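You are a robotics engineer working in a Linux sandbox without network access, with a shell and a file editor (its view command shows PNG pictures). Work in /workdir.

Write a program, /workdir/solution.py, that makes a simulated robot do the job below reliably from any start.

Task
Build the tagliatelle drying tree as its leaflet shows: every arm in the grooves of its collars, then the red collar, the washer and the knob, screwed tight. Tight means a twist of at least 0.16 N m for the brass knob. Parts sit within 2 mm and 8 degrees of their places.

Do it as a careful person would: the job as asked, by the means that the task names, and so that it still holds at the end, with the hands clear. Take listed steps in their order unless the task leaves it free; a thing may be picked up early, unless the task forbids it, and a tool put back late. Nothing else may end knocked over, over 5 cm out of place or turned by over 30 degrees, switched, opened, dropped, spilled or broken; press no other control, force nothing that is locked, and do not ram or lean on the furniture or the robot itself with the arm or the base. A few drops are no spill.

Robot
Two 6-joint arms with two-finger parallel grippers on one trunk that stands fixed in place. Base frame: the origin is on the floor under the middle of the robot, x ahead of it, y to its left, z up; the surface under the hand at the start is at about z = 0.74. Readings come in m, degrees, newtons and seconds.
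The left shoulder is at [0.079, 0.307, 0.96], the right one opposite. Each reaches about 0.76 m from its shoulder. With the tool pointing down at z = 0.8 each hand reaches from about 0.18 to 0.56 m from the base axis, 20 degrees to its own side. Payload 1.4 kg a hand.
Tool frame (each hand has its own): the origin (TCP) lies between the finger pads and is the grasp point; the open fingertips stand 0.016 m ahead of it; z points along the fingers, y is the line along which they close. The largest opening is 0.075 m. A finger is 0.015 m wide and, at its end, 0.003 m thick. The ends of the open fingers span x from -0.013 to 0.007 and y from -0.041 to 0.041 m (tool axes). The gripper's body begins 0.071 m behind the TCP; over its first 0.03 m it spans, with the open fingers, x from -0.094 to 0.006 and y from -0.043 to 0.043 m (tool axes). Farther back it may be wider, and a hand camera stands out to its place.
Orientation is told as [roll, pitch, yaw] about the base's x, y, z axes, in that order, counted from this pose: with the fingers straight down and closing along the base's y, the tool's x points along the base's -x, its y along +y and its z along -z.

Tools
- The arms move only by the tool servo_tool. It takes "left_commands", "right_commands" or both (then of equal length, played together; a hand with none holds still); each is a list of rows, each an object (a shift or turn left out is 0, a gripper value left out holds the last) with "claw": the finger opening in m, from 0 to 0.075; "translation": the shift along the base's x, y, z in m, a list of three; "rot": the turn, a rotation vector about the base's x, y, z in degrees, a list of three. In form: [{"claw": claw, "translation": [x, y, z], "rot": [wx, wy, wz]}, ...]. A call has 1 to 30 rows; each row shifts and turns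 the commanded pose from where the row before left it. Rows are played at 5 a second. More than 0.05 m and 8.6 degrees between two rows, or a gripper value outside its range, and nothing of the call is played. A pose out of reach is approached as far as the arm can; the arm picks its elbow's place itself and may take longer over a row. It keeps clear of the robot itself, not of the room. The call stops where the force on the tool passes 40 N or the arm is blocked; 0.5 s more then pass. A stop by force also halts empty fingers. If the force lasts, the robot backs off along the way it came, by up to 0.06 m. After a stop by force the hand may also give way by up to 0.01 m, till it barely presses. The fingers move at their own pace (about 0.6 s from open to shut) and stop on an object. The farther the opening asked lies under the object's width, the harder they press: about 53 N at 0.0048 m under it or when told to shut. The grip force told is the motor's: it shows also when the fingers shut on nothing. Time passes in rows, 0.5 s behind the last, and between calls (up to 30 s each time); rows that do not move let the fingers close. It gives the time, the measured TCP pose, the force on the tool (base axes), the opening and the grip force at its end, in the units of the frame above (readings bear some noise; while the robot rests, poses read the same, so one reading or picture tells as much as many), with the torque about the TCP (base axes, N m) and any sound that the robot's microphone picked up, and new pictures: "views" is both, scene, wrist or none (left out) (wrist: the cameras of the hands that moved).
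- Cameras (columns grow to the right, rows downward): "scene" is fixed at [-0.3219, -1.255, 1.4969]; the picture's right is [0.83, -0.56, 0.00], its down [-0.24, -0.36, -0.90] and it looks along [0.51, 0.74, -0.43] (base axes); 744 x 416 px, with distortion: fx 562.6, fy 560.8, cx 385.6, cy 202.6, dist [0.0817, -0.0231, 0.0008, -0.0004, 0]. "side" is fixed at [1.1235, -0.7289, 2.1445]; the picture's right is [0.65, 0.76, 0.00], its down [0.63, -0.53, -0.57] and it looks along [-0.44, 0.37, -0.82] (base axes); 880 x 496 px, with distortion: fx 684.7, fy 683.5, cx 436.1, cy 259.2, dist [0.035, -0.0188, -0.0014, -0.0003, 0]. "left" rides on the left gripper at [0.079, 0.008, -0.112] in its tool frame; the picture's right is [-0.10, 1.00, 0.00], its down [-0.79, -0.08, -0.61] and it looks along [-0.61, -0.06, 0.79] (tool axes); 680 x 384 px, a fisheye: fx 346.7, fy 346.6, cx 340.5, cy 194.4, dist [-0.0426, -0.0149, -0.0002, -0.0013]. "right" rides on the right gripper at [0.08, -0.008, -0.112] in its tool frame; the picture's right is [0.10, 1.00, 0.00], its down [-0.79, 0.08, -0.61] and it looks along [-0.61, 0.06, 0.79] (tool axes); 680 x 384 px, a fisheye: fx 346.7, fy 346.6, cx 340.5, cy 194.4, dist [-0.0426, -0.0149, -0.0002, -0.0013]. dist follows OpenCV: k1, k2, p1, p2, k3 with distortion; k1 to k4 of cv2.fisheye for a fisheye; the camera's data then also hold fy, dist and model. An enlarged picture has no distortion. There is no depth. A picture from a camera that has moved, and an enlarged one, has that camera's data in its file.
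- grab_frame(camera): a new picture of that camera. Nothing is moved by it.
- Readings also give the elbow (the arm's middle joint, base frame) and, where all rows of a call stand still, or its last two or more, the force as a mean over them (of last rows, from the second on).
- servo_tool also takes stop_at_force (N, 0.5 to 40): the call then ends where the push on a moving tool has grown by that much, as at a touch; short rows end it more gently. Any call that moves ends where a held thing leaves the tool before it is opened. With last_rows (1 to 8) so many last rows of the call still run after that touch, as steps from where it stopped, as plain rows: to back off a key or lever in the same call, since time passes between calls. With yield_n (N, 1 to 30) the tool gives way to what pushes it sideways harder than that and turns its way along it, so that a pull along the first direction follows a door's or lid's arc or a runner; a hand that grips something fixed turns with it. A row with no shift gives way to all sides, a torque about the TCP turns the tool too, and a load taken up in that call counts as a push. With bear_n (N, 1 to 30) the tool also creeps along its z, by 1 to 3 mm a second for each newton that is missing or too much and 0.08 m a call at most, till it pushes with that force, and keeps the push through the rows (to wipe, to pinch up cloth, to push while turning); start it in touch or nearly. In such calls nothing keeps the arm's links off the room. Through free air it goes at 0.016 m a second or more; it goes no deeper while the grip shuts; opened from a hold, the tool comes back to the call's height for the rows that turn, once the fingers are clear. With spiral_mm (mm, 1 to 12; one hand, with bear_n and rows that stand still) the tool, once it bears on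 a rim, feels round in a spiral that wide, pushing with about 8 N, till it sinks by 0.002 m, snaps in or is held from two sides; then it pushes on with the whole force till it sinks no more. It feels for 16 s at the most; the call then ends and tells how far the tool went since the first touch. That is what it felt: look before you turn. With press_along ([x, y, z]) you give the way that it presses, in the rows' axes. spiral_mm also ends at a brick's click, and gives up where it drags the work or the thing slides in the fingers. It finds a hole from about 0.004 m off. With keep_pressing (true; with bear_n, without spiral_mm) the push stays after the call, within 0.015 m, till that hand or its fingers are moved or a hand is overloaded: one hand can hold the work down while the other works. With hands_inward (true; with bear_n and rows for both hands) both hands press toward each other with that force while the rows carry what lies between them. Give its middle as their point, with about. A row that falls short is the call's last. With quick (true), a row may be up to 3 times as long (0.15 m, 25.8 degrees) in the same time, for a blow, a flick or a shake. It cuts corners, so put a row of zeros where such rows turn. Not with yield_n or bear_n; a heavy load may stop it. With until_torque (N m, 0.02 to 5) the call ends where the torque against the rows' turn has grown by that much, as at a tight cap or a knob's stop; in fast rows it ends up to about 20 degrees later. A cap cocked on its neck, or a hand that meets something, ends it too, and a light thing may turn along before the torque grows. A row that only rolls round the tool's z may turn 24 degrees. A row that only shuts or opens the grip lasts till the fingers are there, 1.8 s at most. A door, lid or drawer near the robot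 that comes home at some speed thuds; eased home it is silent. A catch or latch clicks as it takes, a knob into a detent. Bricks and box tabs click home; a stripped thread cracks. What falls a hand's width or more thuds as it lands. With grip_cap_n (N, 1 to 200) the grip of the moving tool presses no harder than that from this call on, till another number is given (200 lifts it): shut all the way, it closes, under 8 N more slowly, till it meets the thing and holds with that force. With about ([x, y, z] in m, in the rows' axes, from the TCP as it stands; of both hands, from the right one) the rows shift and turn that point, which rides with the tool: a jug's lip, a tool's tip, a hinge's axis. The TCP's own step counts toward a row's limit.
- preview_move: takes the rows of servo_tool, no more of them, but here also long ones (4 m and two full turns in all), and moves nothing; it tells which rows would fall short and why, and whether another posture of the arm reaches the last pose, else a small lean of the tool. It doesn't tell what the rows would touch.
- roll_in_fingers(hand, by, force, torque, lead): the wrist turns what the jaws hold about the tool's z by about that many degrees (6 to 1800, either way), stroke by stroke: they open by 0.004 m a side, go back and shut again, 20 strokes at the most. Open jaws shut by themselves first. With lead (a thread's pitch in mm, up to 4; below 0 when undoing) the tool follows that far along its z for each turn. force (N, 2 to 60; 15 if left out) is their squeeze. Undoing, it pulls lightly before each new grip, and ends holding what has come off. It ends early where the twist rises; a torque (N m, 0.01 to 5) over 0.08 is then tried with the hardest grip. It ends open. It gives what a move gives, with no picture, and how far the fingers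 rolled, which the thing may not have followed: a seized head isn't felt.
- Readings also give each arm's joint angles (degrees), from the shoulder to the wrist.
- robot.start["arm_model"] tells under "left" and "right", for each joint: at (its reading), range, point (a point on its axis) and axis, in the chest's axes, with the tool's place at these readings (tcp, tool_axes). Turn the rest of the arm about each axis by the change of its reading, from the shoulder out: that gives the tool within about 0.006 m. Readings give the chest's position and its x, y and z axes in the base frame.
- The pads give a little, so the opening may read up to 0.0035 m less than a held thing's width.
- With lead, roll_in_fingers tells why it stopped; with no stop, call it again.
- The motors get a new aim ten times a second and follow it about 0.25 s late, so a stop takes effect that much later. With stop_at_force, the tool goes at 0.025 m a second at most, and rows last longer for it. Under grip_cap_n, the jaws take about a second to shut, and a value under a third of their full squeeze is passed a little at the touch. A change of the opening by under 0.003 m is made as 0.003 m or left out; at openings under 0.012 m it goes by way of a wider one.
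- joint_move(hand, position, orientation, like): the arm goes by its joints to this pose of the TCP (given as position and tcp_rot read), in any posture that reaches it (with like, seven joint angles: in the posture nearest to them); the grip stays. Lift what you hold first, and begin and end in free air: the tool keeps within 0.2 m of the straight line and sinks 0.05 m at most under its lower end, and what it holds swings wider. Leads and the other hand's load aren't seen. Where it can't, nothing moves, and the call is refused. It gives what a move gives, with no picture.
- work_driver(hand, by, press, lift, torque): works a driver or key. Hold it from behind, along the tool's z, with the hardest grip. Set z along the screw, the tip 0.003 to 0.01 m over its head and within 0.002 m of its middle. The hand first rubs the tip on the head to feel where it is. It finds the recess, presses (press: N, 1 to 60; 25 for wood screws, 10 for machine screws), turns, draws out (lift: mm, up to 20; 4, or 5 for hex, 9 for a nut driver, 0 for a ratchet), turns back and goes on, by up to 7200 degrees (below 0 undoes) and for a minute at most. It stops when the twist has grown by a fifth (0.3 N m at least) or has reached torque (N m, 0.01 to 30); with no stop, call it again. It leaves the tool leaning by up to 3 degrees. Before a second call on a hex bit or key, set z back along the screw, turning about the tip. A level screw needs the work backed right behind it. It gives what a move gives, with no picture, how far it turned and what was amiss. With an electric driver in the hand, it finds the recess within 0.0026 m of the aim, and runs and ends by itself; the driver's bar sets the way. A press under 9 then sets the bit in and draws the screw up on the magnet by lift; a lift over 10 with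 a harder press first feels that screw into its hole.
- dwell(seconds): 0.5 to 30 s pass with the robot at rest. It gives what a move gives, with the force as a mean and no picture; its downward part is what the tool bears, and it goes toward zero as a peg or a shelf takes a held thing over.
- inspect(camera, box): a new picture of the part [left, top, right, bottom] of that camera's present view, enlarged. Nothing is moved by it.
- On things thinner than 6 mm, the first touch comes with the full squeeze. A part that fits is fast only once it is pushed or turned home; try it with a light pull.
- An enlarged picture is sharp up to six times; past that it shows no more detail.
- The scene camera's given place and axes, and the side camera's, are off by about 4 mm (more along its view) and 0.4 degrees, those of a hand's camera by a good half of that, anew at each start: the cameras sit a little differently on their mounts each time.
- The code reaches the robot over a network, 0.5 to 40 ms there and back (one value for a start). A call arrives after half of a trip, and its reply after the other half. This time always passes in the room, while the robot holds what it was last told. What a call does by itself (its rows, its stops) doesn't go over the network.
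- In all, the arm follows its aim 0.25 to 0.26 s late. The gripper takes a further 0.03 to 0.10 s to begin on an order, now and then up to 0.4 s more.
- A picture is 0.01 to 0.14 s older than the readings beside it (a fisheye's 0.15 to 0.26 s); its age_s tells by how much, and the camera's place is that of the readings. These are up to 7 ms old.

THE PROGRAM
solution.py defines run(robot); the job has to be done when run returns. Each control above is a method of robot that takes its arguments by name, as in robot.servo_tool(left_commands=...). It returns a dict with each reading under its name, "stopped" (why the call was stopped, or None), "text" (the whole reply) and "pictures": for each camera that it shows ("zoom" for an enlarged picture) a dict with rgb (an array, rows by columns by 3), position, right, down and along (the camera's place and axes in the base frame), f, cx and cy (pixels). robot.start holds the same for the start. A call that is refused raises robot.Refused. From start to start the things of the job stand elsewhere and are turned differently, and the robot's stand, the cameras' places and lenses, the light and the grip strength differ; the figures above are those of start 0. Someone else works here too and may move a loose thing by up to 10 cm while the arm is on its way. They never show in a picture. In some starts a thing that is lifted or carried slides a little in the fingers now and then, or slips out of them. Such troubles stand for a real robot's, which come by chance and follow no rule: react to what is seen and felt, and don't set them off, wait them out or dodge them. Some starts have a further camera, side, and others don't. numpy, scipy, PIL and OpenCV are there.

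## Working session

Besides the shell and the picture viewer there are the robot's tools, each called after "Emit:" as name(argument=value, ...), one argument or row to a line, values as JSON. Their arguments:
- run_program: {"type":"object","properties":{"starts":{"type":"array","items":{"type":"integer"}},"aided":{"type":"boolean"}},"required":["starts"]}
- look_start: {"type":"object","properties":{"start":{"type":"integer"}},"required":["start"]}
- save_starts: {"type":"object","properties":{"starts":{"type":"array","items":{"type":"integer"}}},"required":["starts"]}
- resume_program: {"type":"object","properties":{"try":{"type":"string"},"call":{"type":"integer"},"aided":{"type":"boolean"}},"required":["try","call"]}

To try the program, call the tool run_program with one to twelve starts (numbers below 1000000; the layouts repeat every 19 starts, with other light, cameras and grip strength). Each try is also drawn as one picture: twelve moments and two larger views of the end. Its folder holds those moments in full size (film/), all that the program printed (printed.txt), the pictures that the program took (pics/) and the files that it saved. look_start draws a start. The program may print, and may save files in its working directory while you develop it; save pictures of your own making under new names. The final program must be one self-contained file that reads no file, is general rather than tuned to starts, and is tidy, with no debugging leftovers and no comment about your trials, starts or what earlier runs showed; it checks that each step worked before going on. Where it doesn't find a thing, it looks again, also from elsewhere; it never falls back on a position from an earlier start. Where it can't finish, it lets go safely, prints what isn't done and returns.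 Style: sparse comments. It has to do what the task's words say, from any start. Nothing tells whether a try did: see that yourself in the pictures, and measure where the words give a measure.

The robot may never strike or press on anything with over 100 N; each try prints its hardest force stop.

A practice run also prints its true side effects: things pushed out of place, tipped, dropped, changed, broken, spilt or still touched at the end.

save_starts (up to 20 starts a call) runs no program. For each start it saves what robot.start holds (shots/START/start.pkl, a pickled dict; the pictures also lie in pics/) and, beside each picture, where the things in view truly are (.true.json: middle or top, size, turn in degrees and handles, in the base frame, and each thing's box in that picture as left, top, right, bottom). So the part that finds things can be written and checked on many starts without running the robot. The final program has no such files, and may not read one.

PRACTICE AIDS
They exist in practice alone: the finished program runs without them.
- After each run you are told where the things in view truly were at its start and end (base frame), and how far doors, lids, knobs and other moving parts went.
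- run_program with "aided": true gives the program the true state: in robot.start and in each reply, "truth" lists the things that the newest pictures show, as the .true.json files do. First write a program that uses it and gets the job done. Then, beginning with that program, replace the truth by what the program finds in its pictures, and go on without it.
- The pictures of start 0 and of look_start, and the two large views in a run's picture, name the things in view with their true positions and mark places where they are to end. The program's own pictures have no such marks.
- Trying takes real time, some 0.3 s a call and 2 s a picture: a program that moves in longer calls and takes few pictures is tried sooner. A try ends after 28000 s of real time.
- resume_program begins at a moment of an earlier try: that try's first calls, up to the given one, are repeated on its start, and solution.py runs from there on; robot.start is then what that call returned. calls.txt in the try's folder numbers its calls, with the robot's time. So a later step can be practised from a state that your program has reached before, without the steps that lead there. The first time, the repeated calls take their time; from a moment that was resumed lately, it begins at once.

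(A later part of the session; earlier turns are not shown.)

```bash
cd /workdir; for d in runs/051_*; do echo $d; grep -E "arm turn|SETBACK| brace |ANGLES" $d/log.txt | cut -c1-130; grep " stroke " $d/log.txt | tail -2 | cut -c1-170; done
```

```text
runs/051_start166
607 1333s brace 1.6195687109232 [ 85.31  76.75 244.  ] -62.081648556248894 51.99999999999999
611 1341s arm turn 0.83 0.8 true [np.float64(-0.6)] [574.8  77.1 987.3]
613 1344s arm turn 0.78 2.3 true [np.float64(1.4)] [571.2  81.6 980.1]
757 1525s arm turn 0.73 0.5 true [np.float64(0.4)] [583.1  70.3 981.2]
757 1525s ANGLES foot -97.0 [1, 0, 0, 0, 0, 2, 2]
736 1498s stroke [0.15 0.11 0.11 0.14 0.15 0.09 0.12 0.11 0.04 0.12 0.13 0.12 0.12 0.13 0.12 0.16 0.14 0.09 0.12] 0.0 [ 0.99  0.14 -0.34 -0.07 -0.67  0.77] ((0.999, 9.0),
753 1520s stroke [0.14 0.13 0.13 0.12 0.15 0.12 0.14 0.23 0.3  0.34 0.33 0.43] 0.31 [ 1.22  0.77  0.68  0.01 -0.4   1.38] ((0.999, -38.0), ([0.478, 0.012], -97.0), -125.0
runs/051_start167
613 1335s brace 2.9045042905431693 [-51.19 101.6  220.  ] -68.3838536138018 42.0
617 1342s arm turn 0.90 -4.3 true [np.float64(-3.9)] [446.1 128.8 963.4]
619 1345s arm turn 0.87 -4.3 true [np.float64(-3.9)] [441.9 124.4 958.9]
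621 1348s arm turn 0.86 -3.3 true [np.float64(-2.9)] [436.7 120.  959.4]
623 1352s arm turn 0.89 0.6 true [np.float64(1.1)] [430.8 116.2 960.9]
751 1508s arm turn 0.84 -4.9 true [np.float64(-4.9)] [440.3 123.6 962.3]
751 1508s ANGLES foot -176.0 [0, 0, -2, -3, -2, -3, -4]
752 1512s SETBACK the knob has dragged the arms round
764 1537s brace 2.8918269172073723 [-51.19 101.6  220.  ] -68.20660641402223 42.0
768 1543s arm turn 0.89 -5.0 true [np.float64(-4.9)] [445.6 127.7 962.3]
770 1547s arm turn 0.84 -5.1 true [np.float64(-4.9)] [440.6 125.  960. ]
772 1550s arm turn 0.83 -4.8 true [np.float64(-4.9)] [437.1 122.  960.3]
774 1553s arm turn 0.84 -3.8 true [np.float64(-2.9)] [434.9 120.2 960.8]
786 1569s arm turn 0.86 0.1 true [np.float64(0.1)] [430.6 116.  960.9]
786 1569s ANGLES foot -176.0 [0, 1, -1, 1, 3, 1, 0]
747 1504s stroke [0.31 0.41] 0.3 [-1.23  0.69  1.45  0.46 -0.63  0.92] ((0.999, -162.0), ([0.48, 0.02], -176.0), -30.0)
782 1565s stroke [0.45 0.64] 0.49 [-0.19  0.1   0.05  0.78 -0.58  1.69] ((0.999, -168.0), ([0.48, 0.02], -176.0), -27.0)
runs/051_start170
660 1440s brace 4.666864185902645 [-80.48  82.11 220.  ] -78.51424686176871 42.0
664 1446s arm turn 0.93 -3.1 true [np.float64(-3.5)] [439.6  45.6 960.9]
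666 1450s arm turn 0.93 -3.1 true [np.float64(-3.5)] [436.4  41.7 959.7]
668 1454s arm turn 0.92 -2.8 true [np.float64(-2.5)] [433.6  35.5 958.2]
670 1457s arm turn 0.92 -0.2 true [np.float64(-0.5)] [431.8  30.4 958.7]
808 1628s arm turn 0.92 -5.0 true [np.float64(-5.5)] [438.6  43.5 955.8]
808 1628s ANGLES foot 24.0 [1, 0, -1, -3, -2, -3, -4]
809 1632s SETBACK the knob has dragged the arms round
821 1659s brace 4.666864185902645 [-80.48  82.11 220.  ] -78.51424686176871 42.0
825 1665s arm turn 0.92 -4.9 true [np.float64(-5.5)] [441.   46.2 959.2]
827 1669s arm turn 0.92 -5.0 true [np.float64(-5.5)] [438.   41.6 958.6]
829 1672s arm turn 0.92 -4.8 true [np.float64(-4.5)] [435.5  37.6 958.8]
831 1676s arm turn 0.93 -3.0 true [np.float64(-2.5)] [432.8  34.4 958.9]
843 1693s arm turn 0.93 1.3 true [np.float64(1.5)] [429.7  29.1 958.4]
843 1693s ANGLES foot 24.0 [1, 1, 0, 2, 5, 2, 0]
804 1624s stroke [0.4  0.51] 0.39 [-0.9   0.65  0.22  0.47 -0.6   1.61] ((0.999, -112.0), ([0.512, -0.048], 24.0), 170.0)
839 1689s stroke [0.44 0.59] 0.44 [-1.17  0.97  0.85  0.25 -1.06  1.68] ((0.999, -114.0), ([0.512, -0.048], 24.0), 174.0)
runs/051_start171
653 1399s brace 2.115864388971286 [ -3.63 113.54 220.  ] -80.04131360963503 42.0
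657 1406s arm turn 0.83 -3.5 true [np.float64(-2.5)] [466.5 -18.1 966.6]
659 1410s arm turn 0.88 -3.5 true [np.float64(-2.5)] [460.7 -20.4 963.8]
661 1413s arm turn 0.89 -0.7 true [np.float64(0.5)] [454.  -22.5 962.8]
786 1565s arm turn 0.88 -5.0 true [np.float64(-4.5)] [464.1 -20.2 961. ]
786 1565s ANGLES foot 159.0 [-1, 0, -2, -3, -2, -4, -6]
787 1569s SETBACK the knob has dragged the arms round
799 1597s brace 2.115864388971286 [ -3.63 113.54 220.  ] -80.04131360963503 42.0
803 1605s arm turn 0.80 -5.3 true [np.float64(-4.5)] [466.  -17.7 967.3]
805 1608s arm turn 0.88 -5.2 true [np.float64(-4.5)] [460.7 -20.8 964.9]
807 1611s arm turn 0.87 -4.4 true [np.float64(-3.5)] [457.7 -21.4 967.2]
809 1615s arm turn 0.88 -2.4 true [np.float64(-1.5)] [453.4 -22.5 967.6]
821 1630s arm turn 0.80 0.0 true [np.float64(0.5)] [450.4 -22.8 967.9]
821 1630s ANGLES foot 159.0 [-1, 0, -1, 0, 3, 0, -2]
782 1560s stroke [0.15 0.11 0.12 0.15 0.14 0.12 0.14 0.12 0.13 0.18 0.13 0.18 0.27 0.37 0.4 ] 0.27 [ 1.71 -0.6   0.71 -0.43 -0.45  0.73] ((0.999, -54.0), ([0.451, -0.122]
817 1627s stroke [0.44 0.55] 0.4 [ 0.38  2.07  1.26  0.6  -1.05  1.75] ((0.999, -59.0), ([0.451, -0.122], 159.0), -53.0)
runs/051_start175
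491 1037s SETBACK the right hand fell short: stopped in row 5 (right hand): the held thing left the tool; the commanded pose is no
639 1386s brace 2.996587388335275 [-47.32 103.46 220.  ] -70.94939845756882 42.0
643 1392s arm turn 0.93 -3.1 true [np.float64(-3.7)] [456.9  96.6 966.8]
645 1395s arm turn 0.90 -3.0 true [np.float64(-3.7)] [453.4  93.4 962.7]
647 1399s arm turn 0.90 -3.1 true [np.float64(-3.7)] [448.   90.  964.1]
649 1402s arm turn 0.92 -0.3 true [np.float64(-0.7)] [443.6  87.2 964.4]
787 1570s arm turn 0.81 -6.5 true [np.float64(-7.7)] [451.9  95.3 961.9]
787 1570s ANGLES foot -179.0 [0, -2, -4, -5, -4, -7, -9]
788 1574s SETBACK the knob has dragged the arms round
800 1601s brace 2.8003507821207156 [-42.49 105.35 220.  ] -70.23135178189382 42.0
804 1608s arm turn 0.85 -3.3 true [np.float64(-4.6)] [461.2  95.9 966.2]
806 1611s arm turn 0.84 -3.4 true [np.float64(-4.6)] [457.3  93.1 964.4]
808 1614s arm turn 0.77 -3.3 true [np.float64(-3.6)] [453.3  91.  965.6]
810 1618s arm turn 0.81 -2.5 true [np.float64(-2.6)] [450.9  90.  965.5]
812 1621s arm turn 0.82 -0.2 true [np.float64(-0.6)] [446.9  87.9 966.1]
822 1634s arm turn 0.83 1.2 true [np.float64(0.4)] [446.1  88.  965.5]
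822 1634s ANGLES foot -179.0 [0, -1, -3, -1, 1, -2, -4]
783 1566s stroke [0.13 0.17 0.23 0.3  0.09 0.3  0.36] 0.25 [ 0.01  1.89  1.12  0.06 -0.92  1.48] ((0.999, -162.0), ([0.495, -0.015], -179.0), 142.0)
818 1630s stroke [0.47 0.57] 0.42 [-0.46  1.19 -1.84  0.54 -0.21  1.42] ((0.999, -169.0), ([0.495, -0.016], -179.0), 147.0)
runs/051_start181
511 1058s SETBACK the knob is not where it was
655 1392s brace 1.5946971753381036 [ 84.7   77.43 244.  ] -64.4751281110476 51.99999999999999
659 1400s arm turn 0.85 -0.2 true [np.float64(-0.0)] [576.4  55.9 983.4]
661 1403s arm turn 0.80 0.7 true [np.float64(-0.0)] [573.8  61.6 974.5]
663 1407s arm turn 0.77 2.2 true [np.float64(2.0)] [567.2  65.1 977.7]
795 1569s arm turn 0.77 -4.7 true [np.float64(-5.0)] [579.   56.  979.8]
795 1569s ANGLES foot -96.0 [0, -1, -2, -3, -5, -4, -5]
796 1574s SETBACK the knob has dragged the arms round
808 1602s brace 1.5946971753381036 [ 84.7   77.43 244.  ] -64.4751281110476 51.99999999999999
812 1609s arm turn 0.81 -5.3 true [np.float64(-5.0)] [577.4  58.2 977.1]
814 1613s arm turn 0.78 -4.4 true [np.float64(-5.0)] [574.6  59.7 979.5]
816 1617s arm turn 0.81 -3.6 true [np.float64(-4.0)] [570.2  63.2 982.2]
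830 1636s arm turn 0.83 -1.7 true [np.float64(-2.0)] [564.4  65.9 983.4]
830 1636s ANGLES foot -96.0 [0, 0, -2, -3, -2, -1, -2]
791 1564s stroke [0.12 0.13 0.13 0.09 0.15 0.14 0.13 0.14 0.12 0.12 0.18 0.23 0.36 0.28 0.04 0.33 0.46] 0.34 [ 0.48  0.6   1.76 -1.31 -0.12  1.32] ((0.999, -141.0), ([0.4
826 1632s stroke [0.07 0.33 0.45 0.58] 0.43 [-0.85  1.49 -1.53  0.25 -1.02  1.52] ((0.999, -148.0), ([0.48, -0.012], -96.0), 51.0)
runs/051_start184
460 1014s SETBACK the right hand fell short: stopped in row 1 (right hand): the held thing left the tool; the commanded pose is no
670 1485s brace 1.494657674015985 [ 68.11  92.09 244.  ] -65.34852378668704 51.99999999999999
674 1494s arm turn 0.81 -0.9 true [np.float64(-1.6)] [594.3  33.  993.6]
676 1497s arm turn 0.84 1.1 true [np.float64(0.4)] [590.1  38.5 995.3]
798 1648s arm turn 0.78 -5.4 true [np.float64(-6.6)] [599.8  31.7 994.7]
798 1648s ANGLES foot -87.0 [0, -2, -3, -2, -5, -4, -5]
798 1648s SETBACK the left hand cannot reach [0.61 0.04 0.99]
810 1679s brace 1.5101619218508575 [ 70.93  89.94 244.  ] -65.34810138507636 51.99999999999999
814 1688s arm turn 0.79 -3.5 true [np.float64(-4.8)] [596.8  29.5 998. ]
816 1691s arm turn 0.82 -2.6 true [np.float64(-3.8)] [593.3  35.1 999.8]
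818 1695s arm turn 0.82 -2.8 true [np.float64(-3.8)] [ 589.3   35.3 1002.3]
820 1699s arm turn 0.82 -2.0 true [np.float64(-2.8)] [ 585.    38.6 1003.8]
832 1715s arm turn 0.84 -1.1 true [np.float64(-1.8)] [ 579.9   38.7 1004.9]
832 1715s ANGLES foot -88.0 [0, -1, -2, -1, -2, 0, -2]
794 1643s stroke [0.13 0.15 0.13 0.11 0.19 0.12 0.17 0.25 0.31 0.45 0.56] 0.42 [ 0.74 -0.52  0.32 -0.3  -1.01  1.16] ((0.999, 42.0), ([0.514, -0.049], -87.0), 58.0)
827 1710s stroke [0.53] 0.38 [-0.39  0.8  -3.06  0.56 -0.6   1.09] ((0.999, 39.0), ([0.514, -0.049], -88.0), 60.0)
runs/051_start203
639 1421s brace 1.4957932646442846 [ 68.91  91.5  244.  ] -65.71476717612869 51.99999999999999
643 1429s arm turn 0.73 -0.2 true [np.float64(-1.1)] [597.   30.  993.5]
645 1434s arm turn 0.75 1.0 true [np.float64(-0.1)] [589.3  36.4 993.6]
810 1636s arm turn 0.77 -2.5 true [np.float64(-4.1)] [599.2  28.9 997.9]
810 1636s ANGLES foot -87.0 [1, 0, 1, 0, 0, -2, -2]
810 1636s SETBACK the left hand cannot reach [0.61 0.04 1.  ]
822 1668s brace 1.4957932646442846 [ 68.91  91.5  244.  ] -65.71476717612869 51.99999999999999
826 1676s arm turn 0.74 -2.6 true [np.float64(-4.1)] [594.7  29.8 996.1]
828 1680s arm turn 0.80 -2.5 true [np.float64(-4.1)] [594.2  34.1 997.1]
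830 1684s arm turn 0.79 -2.2 true [np.float64(-3.1)] [ 585.4   35.8 1001.6]
832 1688s arm turn 0.76 -1.8 true [np.float64(-2.1)] [ 582.2   38.8 1003.2]
834 1692s arm turn 0.78 -0.3 true [np.float64(-1.1)] [ 578.7   41.8 1004.5]
852 1714s arm turn 0.75 0.4 true [np.float64(-0.1)] [ 577.1   40.9 1003. ]
852 1714s ANGLES foot -87.0 [1, 1, 2, 1, 2, 2, 1]
806 1632s stroke [0.13 0.15 0.2  0.13 0.2  0.12 0.22 0.25 0.35 0.41] 0.27 [-1.46  0.16  0.67 -0.22 -0.72  1.49] ((0.999, 48.0), ([0.514, -0.049], -87.0), 61.0)
846 1708s stroke [0.49 0.49] 0.34 [-0.52  2.21  5.19  1.27 -1.53  1.69] ((0.999, 45.0), ([0.514, -0.049], -87.0), 64.0)
```

```bash
cd /workdir && ls && ls w src && cat w/final.py && wc -l src/*.py && md5sum w/final_*.py solution.py
```

```text
__pycache__
pics
runs
shots
solution.py
src
src_old1
src_old2
src_old3
src_old4
src_old5
src_old6
src_old7
src_old8
start0
w
src:
00_head.py
10_shape.py
20_view.py
30_arm.py
40_find.py
45_spot.py
50_tree.py
60_job.py
62_pick.py
64_stack.py
66_knob.py
68_end.py

w:
a1.py
a2.py
ba.py
ba2.py
base.py
calls.py
col.py
crop.py
dev.py
ds.py
e1.py
e2.py
e3.py
e4.py
e5.py
final.py
final_1.py
final_2.py
gaps.py
geo0.py
geo1.py
geo2.py
geo3.py
geo4.py
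geo5.py
geofit.py
jl.py
kfit.py
kfit2.py
kin.py
knobcases.pkl
kp.py
lg.sh
lib.py
m.png
m1.png
m107.png
m2.png
mk.sh
mont.py
moved.py
notes.py
o1.txt
o2.txt
r1.png
r2.png
sfm.py
sub.py
t1.py
t10.py
t11.py
t12.py
t13.py
t14.py
t15.py
t16.py
t17.py
t18.py
t19.py
t2.py
t20.py
t3.py
t30.py
t31.py
t32.py
t33.py
t4.py
t40.out
t40.py
t41.py
t42.py
t43.py
t44.py
t5.py
t6.py
t7.py
t8.py
t9.py
tr.py
track.py
wv.txt
x1.py
x10.py
x2.py
x3.py
x4.py
x5.py
x6.py
x7.py
x8.py
x9.py
xc.py
import glob,re,ast,sys
parts=[]
for f in sorted(glob.glob('/workdir/src/[0-8]*.py')):
    t=''.join(l for l in open(f) if not l.rstrip().endswith('# dev')).strip('\n')
    parts.append(('\n' if t.startswith('    ') else '\n\n')+t+'\n')
s=''.join(parts).lstrip('\n')
s=re.sub(r'\n{4,}','\n\n\n',s)
open('/workdir/solution.py','w').write(s)
tree=ast.parse(s)
import builtins,collections
used=collections.Counter();defined=set()
for n in ast.walk(tree):
    if isinstance(n,ast.Name):
        if isinstance(n.ctx,ast.Load): used[n.id]+=1
        else: defined.add(n.id)
    elif isinstance(n,ast.Attribute):
        if isinstance(n.ctx,ast.Load): used['.'+n.attr]+=1
        else: defined.add('.'+n.attr)
    elif isinstance(n,(ast.FunctionDef,ast.ClassDef)): defined.add(n.name)
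    elif isinstance(n,ast.arg): defined.add(n.arg)
    elif isinstance(n,ast.alias): defined.add(n.asname or n.name)
    elif isinstance(n,ast.ExceptHandler) and n.name: defined.add(n.name)
print('undefined',[u for u in used if u[0]!='.' and u not in defined and not hasattr(builtins,u)])
print('unused',[d for d in defined if not used[d] and not used['.'+d]])
for fn in ast.walk(tree):
    if isinstance(fn,ast.FunctionDef):
        st={n.id for n in ast.walk(fn) if isinstance(n,ast.Name) and isinstance(n.ctx,ast.Store)}|{a.arg for a in fn.args.args}
        ld={n.id for n in ast.walk(fn) if isinstance(n,ast.Name) and isinstance(n.ctx,ast.Load)}
        if st-ld-{'_','self'}: print('unused in',fn.name,st-ld-{'_','self'})
L=s.split('\n');print(len(L),'lines;',sum(len(l)>120 for l in L),'over 120')
if len(sys.argv)>1:
    for l in L:
        if len(l)>120: print(len(l),l)
   141 src/00_head.py
   167 src/10_shape.py
   201 src/20_view.py
   302 src/30_arm.py
   114 src/40_find.py
   116 src/45_spot.py
    84 src/50_tree.py
   258 src/60_job.py
   237 src/62_pick.py
   259 src/64_stack.py
   181 src/66_knob.py
    80 src/68_end.py
  2140 total
2df0bd693e426e5d5566ece70a564b40  w/final_1.py
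8ab2b8e3f5513ab0804dad1d03c067e4  w/final_2.py
55dfb239f8420d99bf0f508c9fea5fb0  solution.py
```

```bash
cd /workdir && grep -n "unbrace" -A22 src/66_knob.py | head -120; diff -r src src_old8; grep -n "def withdraw" -A22 src/*.py
```

```text
90:            self.unbrace(hand, way)
91-        raise Setback("the arms cannot be braced")
92-
93:    def unbrace(self, hand, way):
94-        aside = shifted(hand.tool, -way * 12 * MM)
95-        hand.move(aside, backed_off(aside, 10 * MM, 35 * MM), speed=0.05, rest=2)
96-
97-    def swing(self, hand, heading):
98-        """Takes the open fingers round the knob in an arch that keeps them off the red collar."""
99-        start, place = heading_of(hand.tool), self.tree.newest[:3, 3]
100-        shares = np.linspace(0, 1, int(abs(heading - start) / (7 * DEG)) + 3)[1:]
101-        poses = [knob_grip(place + UP * 6 * MM * np.sin(np.pi * s), start + (heading - start) * s) for s in shares]
102-        hand.follow(hand.eased(hand.path(poses)), rest=2)
103-        hand.settle(poses[-1], 2.2 * MM, 2 * DEG, 4)
104-
105-    def knob_gap(self, hand):
106-        """How far the knob still has to go down."""
107-        tree = self.tree
108-        self.sight_top(hand.look(around(tree.seat, 45 * MM, -60 * MM, 40 * MM)))
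109-        if tree.newest is None:
110-            raise Setback("the knob is not on the rod")
111-        return tree.newest[2, 3] - tree.seat[2]
112-
113-    def stroke(self, hand, headings, idle):
114-        """Grips and turns the knob, with one halt for each torque in idle, which a loose knob would read as.
115-
--
169:        self.unbrace(helper, way)
170-        if dragged:
171-            raise Setback("the knob has dragged the arms round")
172-        if not tight or self.knob_gap(hand) > 1.3 * MM:
173-            raise Setback("the knob did not come tight")
174-        self.tree.accept()
175-        self.withdraw(hand, 20 * MM, 35 * MM)
176-
177-    def add_knob(self):
178-        if self.tree.newest is None:
179-            self.start_knob(self.fetch(KNOB))
180-            checkpoint(self, 'started')  # dev
181-        self.tighten(self.right, self.run_down(self.right))
diff -r src/45_spot.py src_old8/45_spot.py
114c114
<                 T = shifted(seen.T, ray * drop * (drop < 10 * MM))
---
>                 T = shifted(seen.T, ray * drop * (abs(drop) < 10 * MM))
diff -r src/66_knob.py src_old8/66_knob.py
41c41
<         """Poses that put shut fingers just off the leading side of a top arm, with its level and the way to it."""
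---
>         """Poses in which shut fingers stand just off the leading side of a top arm, with its level and the way to it."""
103c103
<         hand.settle(poses[-1], 2.2 * MM, 2 * DEG, 4)
---
>         hand.settle(poses[-1], 2.2 * MM, 2 * DEG, 2)
168c168
<         dragged = self.arm_turn(helper, level) < -3 * DEG
---
>         dragged = self.arm_turn(helper, level) < -4.5 * DEG
src/62_pick.py:232:    def withdraw(self, hand, back, up):
src/62_pick.py-233-        poses = (backed_off(hand.tool, back + more, up * share) for share in (1, 0.5, 0) for more in (0, 0.015))
src/62_pick.py-234-        target = next(filter(hand.reaches, poses), None)
src/62_pick.py-235-        if target is not None:
src/62_pick.py-236-            hand.move(target, speed=0.08, rest=2)
src/62_pick.py-237-
```

```bash
cd /workdir && cat src/66_knob.py src/68_end.py
```

```text
    # ------------------------------------------------------------ the knob

    def start_knob(self, hand):
        """Sets the held knob on the rod's tip and gives it a first turn."""
        tree, top = self.tree, self.tree.tip + UP * 20 * MM
        middle = self.facing_yaw(hand, top)
        first = self.nearest_yaw(hand, top, middle + 45 * DEG)
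        last = self.nearest_yaw(hand, tree.tip, middle - 65 * DEG)
        for aside in ASIDES:
            self.hover(hand, first)
            hand.lower_shoulder(self.line_up(hand, first, aside) + 0.7 * DEG)
            self.park(hand.other)
            height = (hand.tool @ hand.load[1])[2, 3] - 3 * MM
            self.glide(hand, (height, first), (height, last))
            view = self.look_at_load(hand, around(tree.tip, 28 * MM, -70 * MM, 0))
            T = self.feel_load(hand, view)
            offset = T[:3, 3] - tree.sight_tip(view, [(KNOB.shape, T)])[0]
            say('knob started', offset * 1e3, truth('knob'))  # dev
            if offset[2] < -3 * MM and length(offset[:2]) < 6 * MM:
                tree.newest = pose(tree.tip + UP * offset[2])
                return self.let_go(hand)
            self.glide(hand, (height + 3 * MM, first), (top[2], first))
            tree.newest = None
        raise Setback("the knob did not take the thread")

    def swing_range(self, hand, other_tool):
        """The widest run of headings, clockwise, through which the hand can turn the knob."""
        tree, obstacles = self.tree, apply(other_tool, HAND_CLOUD)
        headings = hand.radial(tree.place) + np.arange(56, -57, -4) * DEG
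        fits = lambda T: hand.reaches(T) and hand.clearance(T, obstacles, 0.06) > 20 * MM
        good = [all(fits(knob_grip(place, heading)) for place in (tree.seat, tree.tip)) for heading in headings]
        runs = [[heading for _, heading in run] for ok, run in groupby(zip(good, headings), lambda pair: pair[0]) if ok]
        return max(runs, key=len, default=[])

    def brace_angle(self, level):
        """The turn at which an arm is braced. The lower one stands farther on, for the play in the grooves above it."""
        return self.tree.yaw + TWIST * level / 2 + (0.5 + TOP_ARM - level) * DEG

    def brace_poses(self, hand):
        """Poses that put shut fingers just off the leading side of a top arm, with its level and the way to it."""
        tree, options = self.tree, []
        for rank, end, swing, lean in product((0, 1), (0, np.pi), (0, -20, -40, 20), (42, 52, 62)):
            level = TOP_ARM - 2 * rank
            middle, out = tree.place + UP * tree.height(level), self.brace_angle(level) + end
            place = middle + flat(out) * BRACE_RADIUS + UP * 6 * MM
            heading = hand.radial(place) + swing * DEG
            near = abs(wrap(out - hand.other.radial(tree.place) - np.pi, 2 * np.pi))
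            cost = 3 * max(110 * DEG - near, 0) + rank + abs(wrap(heading - out)) / 2 + (swing / 60 + lean / 30)
            options.append((cost, pose(place, tool_axes(heading, lean * DEG)), level, upright(middle, out)))
        for _, T, level, arm in sorted(options, key=lambda option: option[0]):
            way = arm[:3, 1]
            poses = [shifted(T, -way * back * MM) for back in range(12, 40)]
            T = next((T for T in poses if hand.clearance(T, apply(arm, ARM.cloud), 0) > 0), T)
            before = shifted(T, -way * 16 * MM)
            if (hand.reaches(T) and hand.reaches(backed_off(before, 10 * MM, 35 * MM))
                    and hand.clearance(before, tree.cloud(), 0) > 5 * MM and len(self.swing_range(hand.other, T)) > 9):
                say('brace', _, (T[:3, 3] - tree.place) * 1e3, heading_of(T) / DEG, np.arccos(-T[2, 2]) / DEG)  # dev
                yield before, level, way

    def arm_turn(self, hand, level):
        """How far an arm stands beyond its brace angle; NaN if it does not show."""
        view = hand.look()
        others = self.tree.shapes(self.tree.sight(view).T)
        _, guess = others.pop(level + 1)
        seen = fit_part(view, ARM, guess, spread(0.5, 0.7, 3), others)
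        snap('armturn', view, [(ARM.shape, seen.T)])  # dev
        say(f'arm turn {seen.support:.2f} {wrap(yaw_of(seen.T) - self.brace_angle(level)) / DEG:.1f} true', [round(wrap(t[3] * DEG - self.brace_angle(level)) / DEG, 1) for t in truth('drying arm') if abs(t[2] - guess[2, 3]) < 0.008], hand.reading[:3, 3] * 1e3)  # dev
        return wrap(yaw_of(seen.T) - self.brace_angle(level)) if seen.support > 0.5 else np.nan

    def brace(self, hand):
        """Keeps the arms from being dragged round by the knob. Returns the braced arm's level and the way to it.

        The fingers go on till the arm is seen to move, and then as far as gives it its brace angle.
        """
        for before, level, way in self.brace_poses(hand):
            hand.travel(backed_off(before, 10 * MM, 35 * MM), self.obstacles(), 0)
            before = shifted(before, self.seen_shift(hand.look()))
            hand.move(before, speed=0.04, rest=2)
            start = angle = self.arm_turn(hand, level)
            for push in np.arange(6, 31, 6) * MM:
                if angle < start + 1.2 * DEG:
                    hand.move(shifted(before, way * push), speed=0.02, rest=2)
                    angle = self.arm_turn(hand, level)
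            if angle > start + 1.2 * DEG:
                T = shifted(hand.tool, -way * BRACE_RADIUS * angle)
                hand.move(T, speed=0.02, rest=2)
                hand.settle(T, MM, 2 * DEG, 2)
                return level, way
            self.unbrace(hand, way)
        raise Setback("the arms cannot be braced")

    def unbrace(self, hand, way):
        aside = shifted(hand.tool, -way * 12 * MM)
        hand.move(aside, backed_off(aside, 10 * MM, 35 * MM), speed=0.05, rest=2)

    def swing(self, hand, heading):
        """Takes the open fingers round the knob in an arch that keeps them off the red collar."""
        start, place = heading_of(hand.tool), self.tree.newest[:3, 3]
        shares = np.linspace(0, 1, int(abs(heading - start) / (7 * DEG)) + 3)[1:]
        poses = [knob_grip(place + UP * 6 * MM * np.sin(np.pi * s), start + (heading - start) * s) for s in shares]
        hand.follow(hand.eased(hand.path(poses)), rest=2)
        hand.settle(poses[-1], 2.2 * MM, 2 * DEG, 4)

    def knob_gap(self, hand):
        """How far the knob still has to go down."""
        tree = self.tree
        self.sight_top(hand.look(around(tree.seat, 45 * MM, -60 * MM, 40 * MM)))
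        if tree.newest is None:
            raise Setback("the knob is not on the rod")
        return tree.newest[2, 3] - tree.seat[2]

    def stroke(self, hand, headings, idle):
        """Grips and turns the knob, with one halt for each torque in idle, which a loose knob would read as.

        Returns the readings and whether they tell of a tight knob. The grip slips before the thread can strip.
        """
        hand.fingers(0, 42)
        if not hand.holds(KNOB):
            raise Setback("the knob was not gripped on the rod")
        torques, tight = [], False
        for part in np.array_split(headings[1:], len(idle)):
            hand.follow(hand.path(knob_grip(self.tree.newest[:3, 3], heading) for heading in part), rest=2, free=False)
            torques.append(hand.torque)
            twist = np.subtract(torques, idle[:len(torques)])
            tight = twist[-1] > 0.24 and np.maximum(twist - 0.12, 0).sum() > 0.25
            if tight:
                self.twist = twist.max()
                break
        say('stroke', np.array(torques), twist[-1].round(2), mmdeg(gap(hand.tool, knob_grip(self.tree.newest[:3, 3], part[-1]))), knob_truth())  # dev
        hand.relax()
        hand.fingers(0.06)
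        self.tree.newest = shifted(self.tree.newest, UP * PITCH * (part[-1] - headings[0]) / (2 * np.pi))
        self.swing(hand, headings[0])
        return torques, tight

    def run_down(self, hand):
        """Spins the knob down to just over the washer. Returns the torque that this reads as."""
        tree, torques = self.tree, []
        self.park(hand.other)
        headings = self.swing_range(hand, hand.other.tool)[::2]
        if len(headings) < 5:
            raise Setback("the knob cannot be reached on the rod")
        grip = knob_grip(tree.newest[:3, 3], headings[0])
        hand.travel(backed_off(grip, 20 * MM, 25 * MM), self.obstacles(), 0.06)
        hand.move(backed_off(grip, 0, 8 * MM), grip, speed=0.04, rest=2)
        advance = PITCH * (headings[0] - headings[-1]) / (2 * np.pi)
        for _ in range(10):
            way = self.knob_gap(hand) - 1.3 * MM
            if way < 0:
                return np.median(torques or 0.15)
            for _ in range(int(np.clip(way / advance, 1, 2 * MM / advance))):
                torques += self.stroke(hand, headings, [np.inf])[0]
        raise Setback("the knob does not run down")

    def tighten(self, hand, idle):
        helper = hand.other
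        level, way = self.brace(helper)
        post, headings = helper.q, self.swing_range(hand, helper.tool)
        self.swing(hand, headings[0])
        readings = [np.full(len(headings) - 1, idle)]
        for _ in range(20):
            helper.hold(post)
            torques, tight = self.stroke(hand, headings, np.median(readings[-5:], 0))
            if tight:
                break
            readings.append(torques)
        dragged = self.arm_turn(helper, level) < -3 * DEG
        self.unbrace(helper, way)
        if dragged:
            raise Setback("the knob has dragged the arms round")
        if not tight or self.knob_gap(hand) > 1.3 * MM:
            raise Setback("the knob did not come tight")
        self.tree.accept()
        self.withdraw(hand, 20 * MM, 35 * MM)

    def add_knob(self):
        if self.tree.newest is None:
            self.start_knob(self.fetch(KNOB))
            checkpoint(self, 'started')  # dev
        self.tighten(self.right, self.run_down(self.right))

    # ------------------------------------------------------------ when a step fails

    def free(self, hand):
        """Takes a hand out of whatever it was doing, and empties it."""
        hand.play([STILL])
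        if hand.load and (self.tree.newest is not None or not hand.holds(hand.load[0])):
            self.unsure = True
            self.dropped.add(hand.load[0])
            self.let_go(hand)
        elif hand.load:
            self.withdraw(hand, 0, 40 * MM)
            hand.regain_aim()
            self.put_back(hand)
        elif hand.opening < 0.07 or hand.adrift:
            if hand.opening > 5 * MM:
                hand.relax()
                hand.fingers(min(max(hand.opening, 0.03) + 0.015, 0.075))
            self.withdraw(hand, 25 * MM, 40 * MM)
        hand.regain_aim()

    def recover(self):
        """Frees the hands and finds out anew where the tree is and what is on the rod."""
        for hand in self.hands:
            self.free(hand)
        if self.tree is not None and self.tree.level < len(STEPS):
            self.park(self.left)
            self.check_tree(self.right)
            if self.unsure and self.check_top(self.right):
                self.tree.accept()
            self.unsure = False

    def persist(self, step, done=None, patience=4):
        trouble = None
        while patience > 0:
            patience -= 1
            try:
                if trouble:
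                    self.recover()
                    if done is not None and done():
                        return
                trouble = None
                step()
                checkpoint(self, step.__name__ + str(self.tree.level))  # dev
                if done is None or done():
                    return
            except (Setback, np.linalg.LinAlgError) as setback:
                say('SETBACK', setback)  # dev
                trouble = setback
                if isinstance(setback, Missing):
                    patience, self.unsure = patience - 6, True
        raise trouble or Setback("it would not go into its place")

    def stand_clear(self):
        for step, hand in product((self.free, self.park), self.hands):
            with suppress(Setback, np.linalg.LinAlgError):
                if self.tree is not None:
                    step(hand)

    def build(self):
        self.persist(self.ready_right_hand)
        self.persist(self.ready_left_hand)
        self.stack()

    def stack(self):
        while (level := self.tree.level) < len(STEPS):
            self.persist(self.add_knob if STEPS[level] is KNOB else self.add_part, lambda: self.tree.level > level, 14)


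def run(robot):
    job = Job(robot)
    try:
        job.build()
    except (Setback, np.linalg.LinAlgError, robot.Refused) as setback:
        missing = STEPS[job.tree.level if job.tree else 0:]
        print(f"Not finished: {setback}. Not yet in place: {', '.join(kind.name for kind in missing)}.")
    else:
        print(f"The tree is built; its knob took a twist of {job.twist:.2f} N m.")
    finally:
        job.stand_clear()
```

```bash
cd /workdir && cat src/30_arm.py; sed -n 195,237p src/62_pick.py
```

```text
# ---------------------------------------------------------------- arms

JOINTS = [0, 1, 3, 4, 5, 6]
STILL = {"translation": [0, 0, 0]}
DEAD_BAND = np.array([0.3, 0.9, 0.75, 0.75, 0.6, 0.5]) * DEG
BACKLASH = np.array([0.11, 0.04, 0.02, 0.02, 0.11, 0.08]) * DEG
# The elbow stays short of straight and of folded.
LOWEST, HIGHEST = np.radians([[-140, -26, 24, -180, 0, -180], [140, 180, 166, 180, 180, 180]])
SPARE_LOW, SPARE_HIGH = np.radians([[2, 4, 10, 2, 2, 2], [2, 2, 4, 2, 2, 2]])
# What the readings miss: base shift, base tilt, joint offsets, sag per N m, gripper shift and turn.
ERROR_MEAN = np.r_[np.zeros(5), np.zeros(6), np.array([0, 0.03, 0, 0.35, 0.6, 0]) * DEG, np.zeros(6)]
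ERROR_SPREAD = np.r_[[15 * MM] * 3, [1 * DEG] * 2, np.array([0.5, 0.7, 0.5, 3, 3, 3]) * DEG,
                     np.array([0.01, 0.03, 0.06, 0.12, 0.25, 0.01]) * DEG, [0.8 * MM] * 3, [0.2 * DEG] * 3]


class Chain:
    """An arm's kinematics, as read by the motors and as calibrated."""

    def __init__(self, model, chest):
        self.home = np.radians(model["at"])[JOINTS]
        low, high = np.radians(model["range"])[JOINTS].T
        self.low, self.high = np.maximum(low + 2 * DEG, LOWEST), np.minimum(high - 2 * DEG, HIGHEST)
        self.points = np.array(model["point"])[JOINTS] + chest
        self.axes = unit(np.array(model["axis"])[JOINTS])
        self.tool = pose(np.add(model["tcp"], chest), turn(turn_of(np.transpose(model["tool_axes"]))))
        self.error = ERROR_MEAN.copy()

    def links(self, q):
        R, t, axes, points = np.eye(3), np.zeros(3), [], []
        for axis, point, step in zip(self.axes, self.points, turn(self.axes * (q - self.home)[:, None])):
            axes.append(R @ axis)
            points.append(R @ point + t)
            R = R @ step
            t = points[-1] - R @ point
        return pose(t, R) @ self.tool, np.array(axes), np.array(points)

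    def nominal(self, q):
        return self.links(q)[0]

    def jacobian(self, q):
        T, axes, points = self.links(q)
        return np.vstack([np.cross(axes, T[:3, 3] - points).T, axes.T])

    def weight_torques(self, q):
        T, axes, p = self.links(q)
        masses = np.array([0, 1.2, 1.0, 0.45, 0.4, 0.6])
        centres = np.vstack([(p[:4] + p[1:5]) / 2, p[5], apply(T, [-0.044, 0, -0.08])])
        moment = np.cumsum((masses[:, None] * centres)[::-1], 0)[::-1] - np.cumsum(masses[::-1])[::-1, None] * p
        return (axes * np.cross(moment, -9.81 * UP)).sum(1)

    def true(self, q, error=None):
        e = self.error if error is None else error
        T = shifted(self.nominal(q + e[5:11] + e[11:17] * self.weight_torques(q)), -self.points[0])
        return pose(self.points[0] + e[:3], turn([e[3], e[4], 0])) @ T @ pose(e[17:20], turn(e[20:23]))

    def headroom(self, T):
        """The camera's distance from the plate that carries the arm, and from the arm's foot."""
        x, _, z = apply(T, [0.08, 0, -0.112]) - self.points[0]
        return x - 0.125 + max(z, 0)

    def solve(self, T, q=None):
        """Joint angles that truly give T, or None."""
        if self.headroom(T) < 10 * MM:
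            return None
        if q is None:
            q = np.array([bearing(T[:3, 3] - self.points[0]) * self.axes[0, 2], 0.6, 1.6, 0.3, 1.57, 0])
        scale = np.array([1, 1, 1, 0.2, 0.2, 0.2])
        for _ in range(25):
            miss = gap(T, self.true(q)) * scale
            if length(miss) < 0.02 * MM:
                return q
            J = self.jacobian(q) * scale[:, None]
            step = np.linalg.solve(J.T @ J + 2e-5 * np.eye(6), J.T @ miss)
            q = np.clip(q + step * min(1, 0.4 / np.abs(step).max()), self.low, self.high)
        return None


class Hand:
    """One arm with its gripper and camera. Its commands make up for the joints' friction."""

    def __init__(self, robot, side):
        self.robot, self.side = robot, side
        self.chain = Chain(robot.start["arm_model"][side], np.array(robot.start["chest position"]))
        self.shoulder = self.chain.points[0]
        self.read(robot.start)
        self.lens = robot.start["pictures"][side]
        axes = np.transpose([self.lens[name] for name in ("right", "down", "along")])
        self.mount = inverse(self.reading) @ pose(self.lens["position"], turn(turn_of(axes)))
        self.aim = self.reading
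        self.way = np.zeros(6)
        self.bias, self.band = np.zeros(6), DEAD_BAND.copy()
        self.adrift = False
        self.load = self.other = None

    def read(self, reply):
        value = lambda name: np.array(reply[f"{self.side}_{name}"], float)
        axes = Rotation.from_euler("xyz", value("tcp_rot"), degrees=True).as_matrix() @ tool_axes(0, 0)
        self.reading = pose(value("position"), axes)
        self.opening, self.torque = float(value("opening")), value("moment")[2]
        self.force = value("force")  # dev
        q = np.radians(value("joint angles"))[JOINTS]
        weight = np.array([8, 8, 8, 0.8, 0.8, 0.8])
        J = self.chain.jacobian(q) * weight[:, None]
        self.q = q + np.linalg.solve(J.T @ J + np.eye(6), J.T @ (weight * gap(self.reading, self.chain.nominal(q))))

    @property
    def joints(self):
        return self.q - BACKLASH * self.way

    @property
    def tool(self):
        return self.chain.true(self.joints)

    def holds(self, kind):
        return -3.8 * MM < self.opening - kind.width < 1.3 * MM

    def radial(self, place):
        return bearing(place - self.shoulder)

    def reaches(self, T):
        chain = self.chain
        q = None if chain.headroom(T) < 18 * MM else chain.solve(T)
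        return q is not None and all(q > chain.low + SPARE_LOW) and all(q < chain.high - SPARE_HIGH)

    def play(self, rows, **options):
        for k in range(0, len(rows), 30):
            reply = self.robot.servo_tool(**{self.side + "_commands": rows[k:k + 30]}, **options)
            self.read(reply)
            self.other.read(reply)
            if reply["stopped"] or "out of reach" in reply["text"]:
                for hand in (self, self.other):
                    hand.aim, hand.bias, hand.adrift = hand.reading, np.zeros(6), True
                raise Setback(f"the {self.side} hand fell short: {reply['stopped'] or 'out of reach'}")
        return reply

    def rows_to(self, aim):
        step, self.aim = gap(aim, self.aim), aim
        count = int(max(length(step[:3]) / 0.048, length(step[3:]) / (8.3 * DEG))) + 1
        return [{"translation": (step[:3] / count).tolist(), "rot": np.degrees(step[3:] / count).tolist()}
                for _ in range(count)]

    def follow(self, path, rest=0, claw=None, free=True, **options):
        """Plays joint targets, one a row. A joint with next to no way to go is left inside its dead band."""
        path = np.array(path)
        anchor, rows = self.joints, []
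        driven = np.abs(path - anchor).max(0) > 0.1 * DEG
        for q in path:
            away = driven & (np.abs(q - anchor) > 0.1 * DEG)
            self.way, anchor = np.where(away, np.sign(q - anchor), self.way), np.where(away, q, anchor)
            goal = np.where(driven, q + BACKLASH * self.way, self.q)
            rows += self.rows_to(self.chain.nominal(goal + self.bias + self.band * self.way * driven))
        if claw is not None:
            rows[0]["claw"] = float(claw)
        reply = self.play(rows + [STILL] * rest, **options)
        if free and rest:
            short = np.clip(goal - self.q, -DEAD_BAND, DEAD_BAND) * driven
            self.bias += 0.15 * short
            self.band = np.clip(self.band + 0.15 * short * self.way, 0.5 * DEAD_BAND, 2 * DEAD_BAND)
        return reply

    def path(self, poses):
        path, q = [], self.joints
        for T in poses:
            q = self.chain.solve(T, q)
            if q is None:
                raise Setback(f"the {self.side} hand cannot reach {T[:3, 3].round(3)}")
            path.append(q)
        return path

    def eased(self, path):
        return [*path[:-1], 0.75 * path[-1] + 0.25 * [self.joints, *path][-2], path[-1]]

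    def move(self, *targets, speed=0.18, **options):
        """Goes in straight lines through the targets."""
        poses, T = [], self.tool
        for target in targets:
            step = gap(target, T)
            count = int(max(length(step[:3]), 0.3 * length(step[3:])) / (0.2 * speed)) + 1
            poses += [nudged(T, step * k / count) for k in range(1, count + 1)]
            T = target
        path = self.path(poses)
        return self.follow(self.eased(path) if length(step[:3]) / count > 0.008 else path, **options)

    def clearance(self, T, obstacles, opening, q=None, load=None):
        """The distance of gripper, camera, forearm and load from obstacle points and the table."""
        local = apply(inverse(T), obstacles)
        near = local[length(local) < 0.25]
        stalk = apply(T, np.linspace(self.mount[:3, 3], [0, 0, -0.125], 5))
        balls = [(stalk[0], 16 * MM)] + [(p, 9 * MM) for p in stalk[1:]]
        if q is not None:
            joints = self.chain.links(q)[2]
            balls += [(p, 45 * MM) for p in [*joints[4:], *np.linspace(joints[3], joints[2], 6)[:4]]]
        room = [min(length(obstacles - p).min(), p[2] - TABLE) - radius for p, radius in balls]
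        room.append(self.chain.headroom(T))
        if len(near):
            room.append(gripper_shape(round(opening, 3)).distance(near - UP * 1.5 * MM))
            if load:
                room.append(load[0].shape.distance(apply(inverse(load[1]), near)))
        if load:
            room.append(load[0].lowest(T @ load[1]) - TABLE)
        return min(room)

    def standpoint(self, place, heading, lean, obstacles):
        """The pose nearest to a place, back along the heading, that is in reach and has room."""
        poses = (pose(place - flat(heading) * back, tool_axes(heading, lean)) for back in np.arange(0, 0.2, 0.01))
        return next((T for T in poses if self.reaches(T) and self.clearance(T, obstacles, 0.075) > 15 * MM), None)

    def route(self, target, obstacles, opening):
        """Joint targets from here to a pose, by way of backed-off poses where something is in between."""
        ends = [self.joints, self.path([target])[0]]
        room = lambda q: self.clearance(self.chain.true(q), obstacles, opening, q, self.load)
        need = min(25 * MM, 0.8 * min(map(room, ends)) - 0.5 * MM)
        backed = [[], []]
        for nodes, q in zip(backed, ends):
            T = self.chain.true(q)
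            for back, up, out in [(0, 0, 0), (0, 0.04, 0), (0.04, 0.05, 0), (0, 0.12, 0), (0.08, 0.12, 0.04),
                                  (0.14, 0.03, 0), (0.12, 0.05, 0.12), (0.15, 0.2, 0.1), (0.24, 0.05, 0.08)]:
                shift = UP * up - flat(self.radial(T[:3, 3])) * back + [0, np.sign(self.shoulder[1]) * out, 0]
                nodes.append(self.chain.solve(shifted(T, shift), q))
        ways = [[ends[0], a, b, ends[1]] for a, b in product(*backed) if a is not None and b is not None]
        span = lambda a, b: length((b - a) * [0.5, 0.5, 0.35, 0.25, 0.25, 0.15])
        rooms = {}

        def leg(a, b):
            key = a.tobytes() + b.tobytes()
            if key not in rooms:
                rooms[key] = min(room(q) - need - min(0.3 * span(q, ends[0]), 0.3 * span(q, ends[1]), 25 * MM - need)
                                 for q in np.linspace(a, b, int(span(a, b) / 0.015) + 2))
            return rooms[key]

        ways.sort(key=lambda way: sum(map(span, way, way[1:])))
        best = next((way for way in ways if all(leg(a, b) >= 0 for a, b in zip(way, way[1:]))), None)
        best = best or max(ways, key=lambda way: min(map(leg, way, way[1:])))
        return [q for a, b in zip(best, best[1:]) if span(a, b) > 0.1 * MM
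                for q in np.linspace(a, b, int(span(a, b) / 0.04) + 3)[1:]]

    def travel(self, target, obstacles, claw=None):
        path = self.route(target, obstacles, max(self.opening, claw or 0)) or [self.joints]
        return self.follow(self.eased(path), rest=2, claw=claw)

    def settle(self, target, shift=0.6 * MM, angle=0.6 * DEG, tries=5):
        goal = self.path([target])
        for _ in range(tries):
            miss = gap(target, self.tool)
            if length(miss[:3] * [1, 1, 0.5]) < shift and length(miss[3:]) < angle:
                return True
            self.follow(goal, rest=2)
        return False

    def offset(self, point, place):
        """The joint steps of shoulder and wrist that would bring a point of the tool to a place."""
        now, T = apply(self.tool, point), self.tool
        J = (lever(now - T[:3, 3]) @ self.chain.jacobian(self.joints))[:3]
        step = np.zeros(6)
        step[[1, 3, 4]] = np.linalg.solve(J[:, [1, 3, 4]], place - now)
        return step

    def nudge(self, step, moving):
        """Small joint steps. Joints stick, so each is shaken into place with a fading swing."""
        goal, rows = self.q + step * moving, []
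        for swing in (2.8, -2.4, 2.1, -1.85, 1.6, -1.4, 1.2, -1.0, 0):
            rows += self.rows_to(self.chain.nominal(goal + self.bias + swing * DEAD_BAND * moving)) + [STILL]
        self.way = self.way * ~moving
        self.play(rows)
        self.bias += np.where(moving, 0.4, 1) * np.clip(goal - self.q, -2 * DEG, 2 * DEG)

    def regain_aim(self):
        """After a stop the commanded pose is only roughly known; a shaken arm comes to rest on it."""
        if self.adrift:
            self.nudge(np.zeros(6), np.ones(6, bool))
            self.aim, self.bias, self.adrift = self.reading, np.zeros(6), False

    def lower_shoulder(self, angle):
        self.follow([self.joints + [0, angle * k / 6, 0, 0, 0, 0] for k in range(1, 7)], rest=2, free=False)

    def relax(self):
        self.follow([self.joints], rest=1, free=False)

    def hold(self, q):
        """Resting joints creep toward their aim; this aim leads them back to q."""
        self.play(self.rows_to(self.chain.nominal(q + self.bias + np.clip(2 * (q - self.q), -DEAD_BAND, DEAD_BAND))))

    def fingers(self, opening, force=None):
        cap = {} if force is None else {"grip_cap_n": force}
        return self.play([{"claw": float(opening)}], **cap)

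    def look(self, points=None):
        """An enlarged picture around the points, or a wide one of what lies ahead of the fingers."""
        camera, box = self.tool @ self.mount, [140, 0, 540, 60]
        if points is not None:
            p = apply(inverse(camera), points)
            angle = np.arctan2(length(p[:, :2]), p[:, 2])
            radius = self.lens["f"] * angle * np.polyval([*self.lens["dist"][::-1], 1], angle ** 2)
            at = unit(p[:, :2]) * radius[:, None] + [self.lens["cx"], self.lens["cy"]]
            low = np.clip(at.min(0), [60, 0], [540, 300])
            box = np.r_[low, np.clip(at.max(0), low + 60, [620, 384])].astype(int).tolist()
        picture = self.robot.inspect(camera=self.side, box=box)["pictures"]["zoom"]
        view = View(picture["rgb"], picture["f"], [picture["cx"], picture["cy"]], camera)
        view.joints = self.joints
        view.opening = self.opening  # dev
        view.blockers = [(gripper_shape(self.opening), self.tool)]
        return view
                break
        self.set_down(hand, tool)

    def stand_up(self, hand):
        """Sets the held part down on a roomy spot, as nearly upright as the hand can."""
        (kind, held), obstacles, options = hand.load, self.obstacles(), []
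        spots = [spot for spot in table_grid(15 * MM).reshape(-1, 3)
                 if any(thing.kind is TRAY and thing.covers(spot, -30 * MM) for thing in self.things)]
        for spot in [apply(self.taken[1], kind.middle), *spots]:
            crowded = max(55 * MM - length((obstacles - spot)[:, :2]).min(), 0)
            cost = 100 * crowded + 10 * abs(length((spot - hand.shoulder)[:2]) - 0.37)
            options += [(cost + abs(swing), spot, hand.radial(spot) + swing) for swing in np.arange(-60, 61, 30) * DEG]
        tilts = [(upset(kind, pose(axes=tool_axes(0, lean)) @ held) / (10 * DEG), lean) for lean in LEANS]
        for (_, spot, heading), (_, lean) in sorted(product(options, tilts), key=lambda pair: pair[0][0] + pair[1][0]):
            tool = pose(axes=tool_axes(heading, lean))
            tool = shifted(tool, spot - apply(tool @ held, kind.middle))
            lowest = min(kind.lowest(tool @ held), finger_level(tool))
            tool = shifted(tool, UP * (TABLE + self.floor(spot) + MM - lowest))
            if (hand.reaches(tool) and hand.reaches(backed_off(tool, 10 * MM, 30 * MM))
                    and hand.clearance(tool, obstacles, kind.width + 0.02, hand.chain.solve(tool)) > 3 * MM):
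                say('stand up', spot, (heading - hand.radial(spot)) / DEG, lean / DEG, tilt_of(tool @ held) / DEG)  # dev
                return self.set_down(hand, tool)
        raise Setback(f"there is no room to stand the {kind.name} up")

    def set_down(self, hand, tool):
        kind, held = hand.load
        hand.travel(backed_off(tool, 10 * MM, 30 * MM), self.obstacles())
        hand.move(backed_off(tool, 0, 12 * MM), tool, speed=0.04, rest=2)
        self.things.append(Thing(kind, tool @ held, 0.6))
        self.let_go(hand, 0, 35 * MM)

    def let_go(self, hand, back=20 * MM, up=20 * MM):
        kind, hand.load = hand.load[0], None
        hand.relax()
        hand.fingers(kind.width + 0.02)
        self.withdraw(hand, back, up)

    def withdraw(self, hand, back, up):
        poses = (backed_off(hand.tool, back + more, up * share) for share in (1, 0.5, 0) for more in (0, 0.015))
        target = next(filter(hand.reaches, poses), None)
        if target is not None:
            hand.move(target, speed=0.08, rest=2)
```

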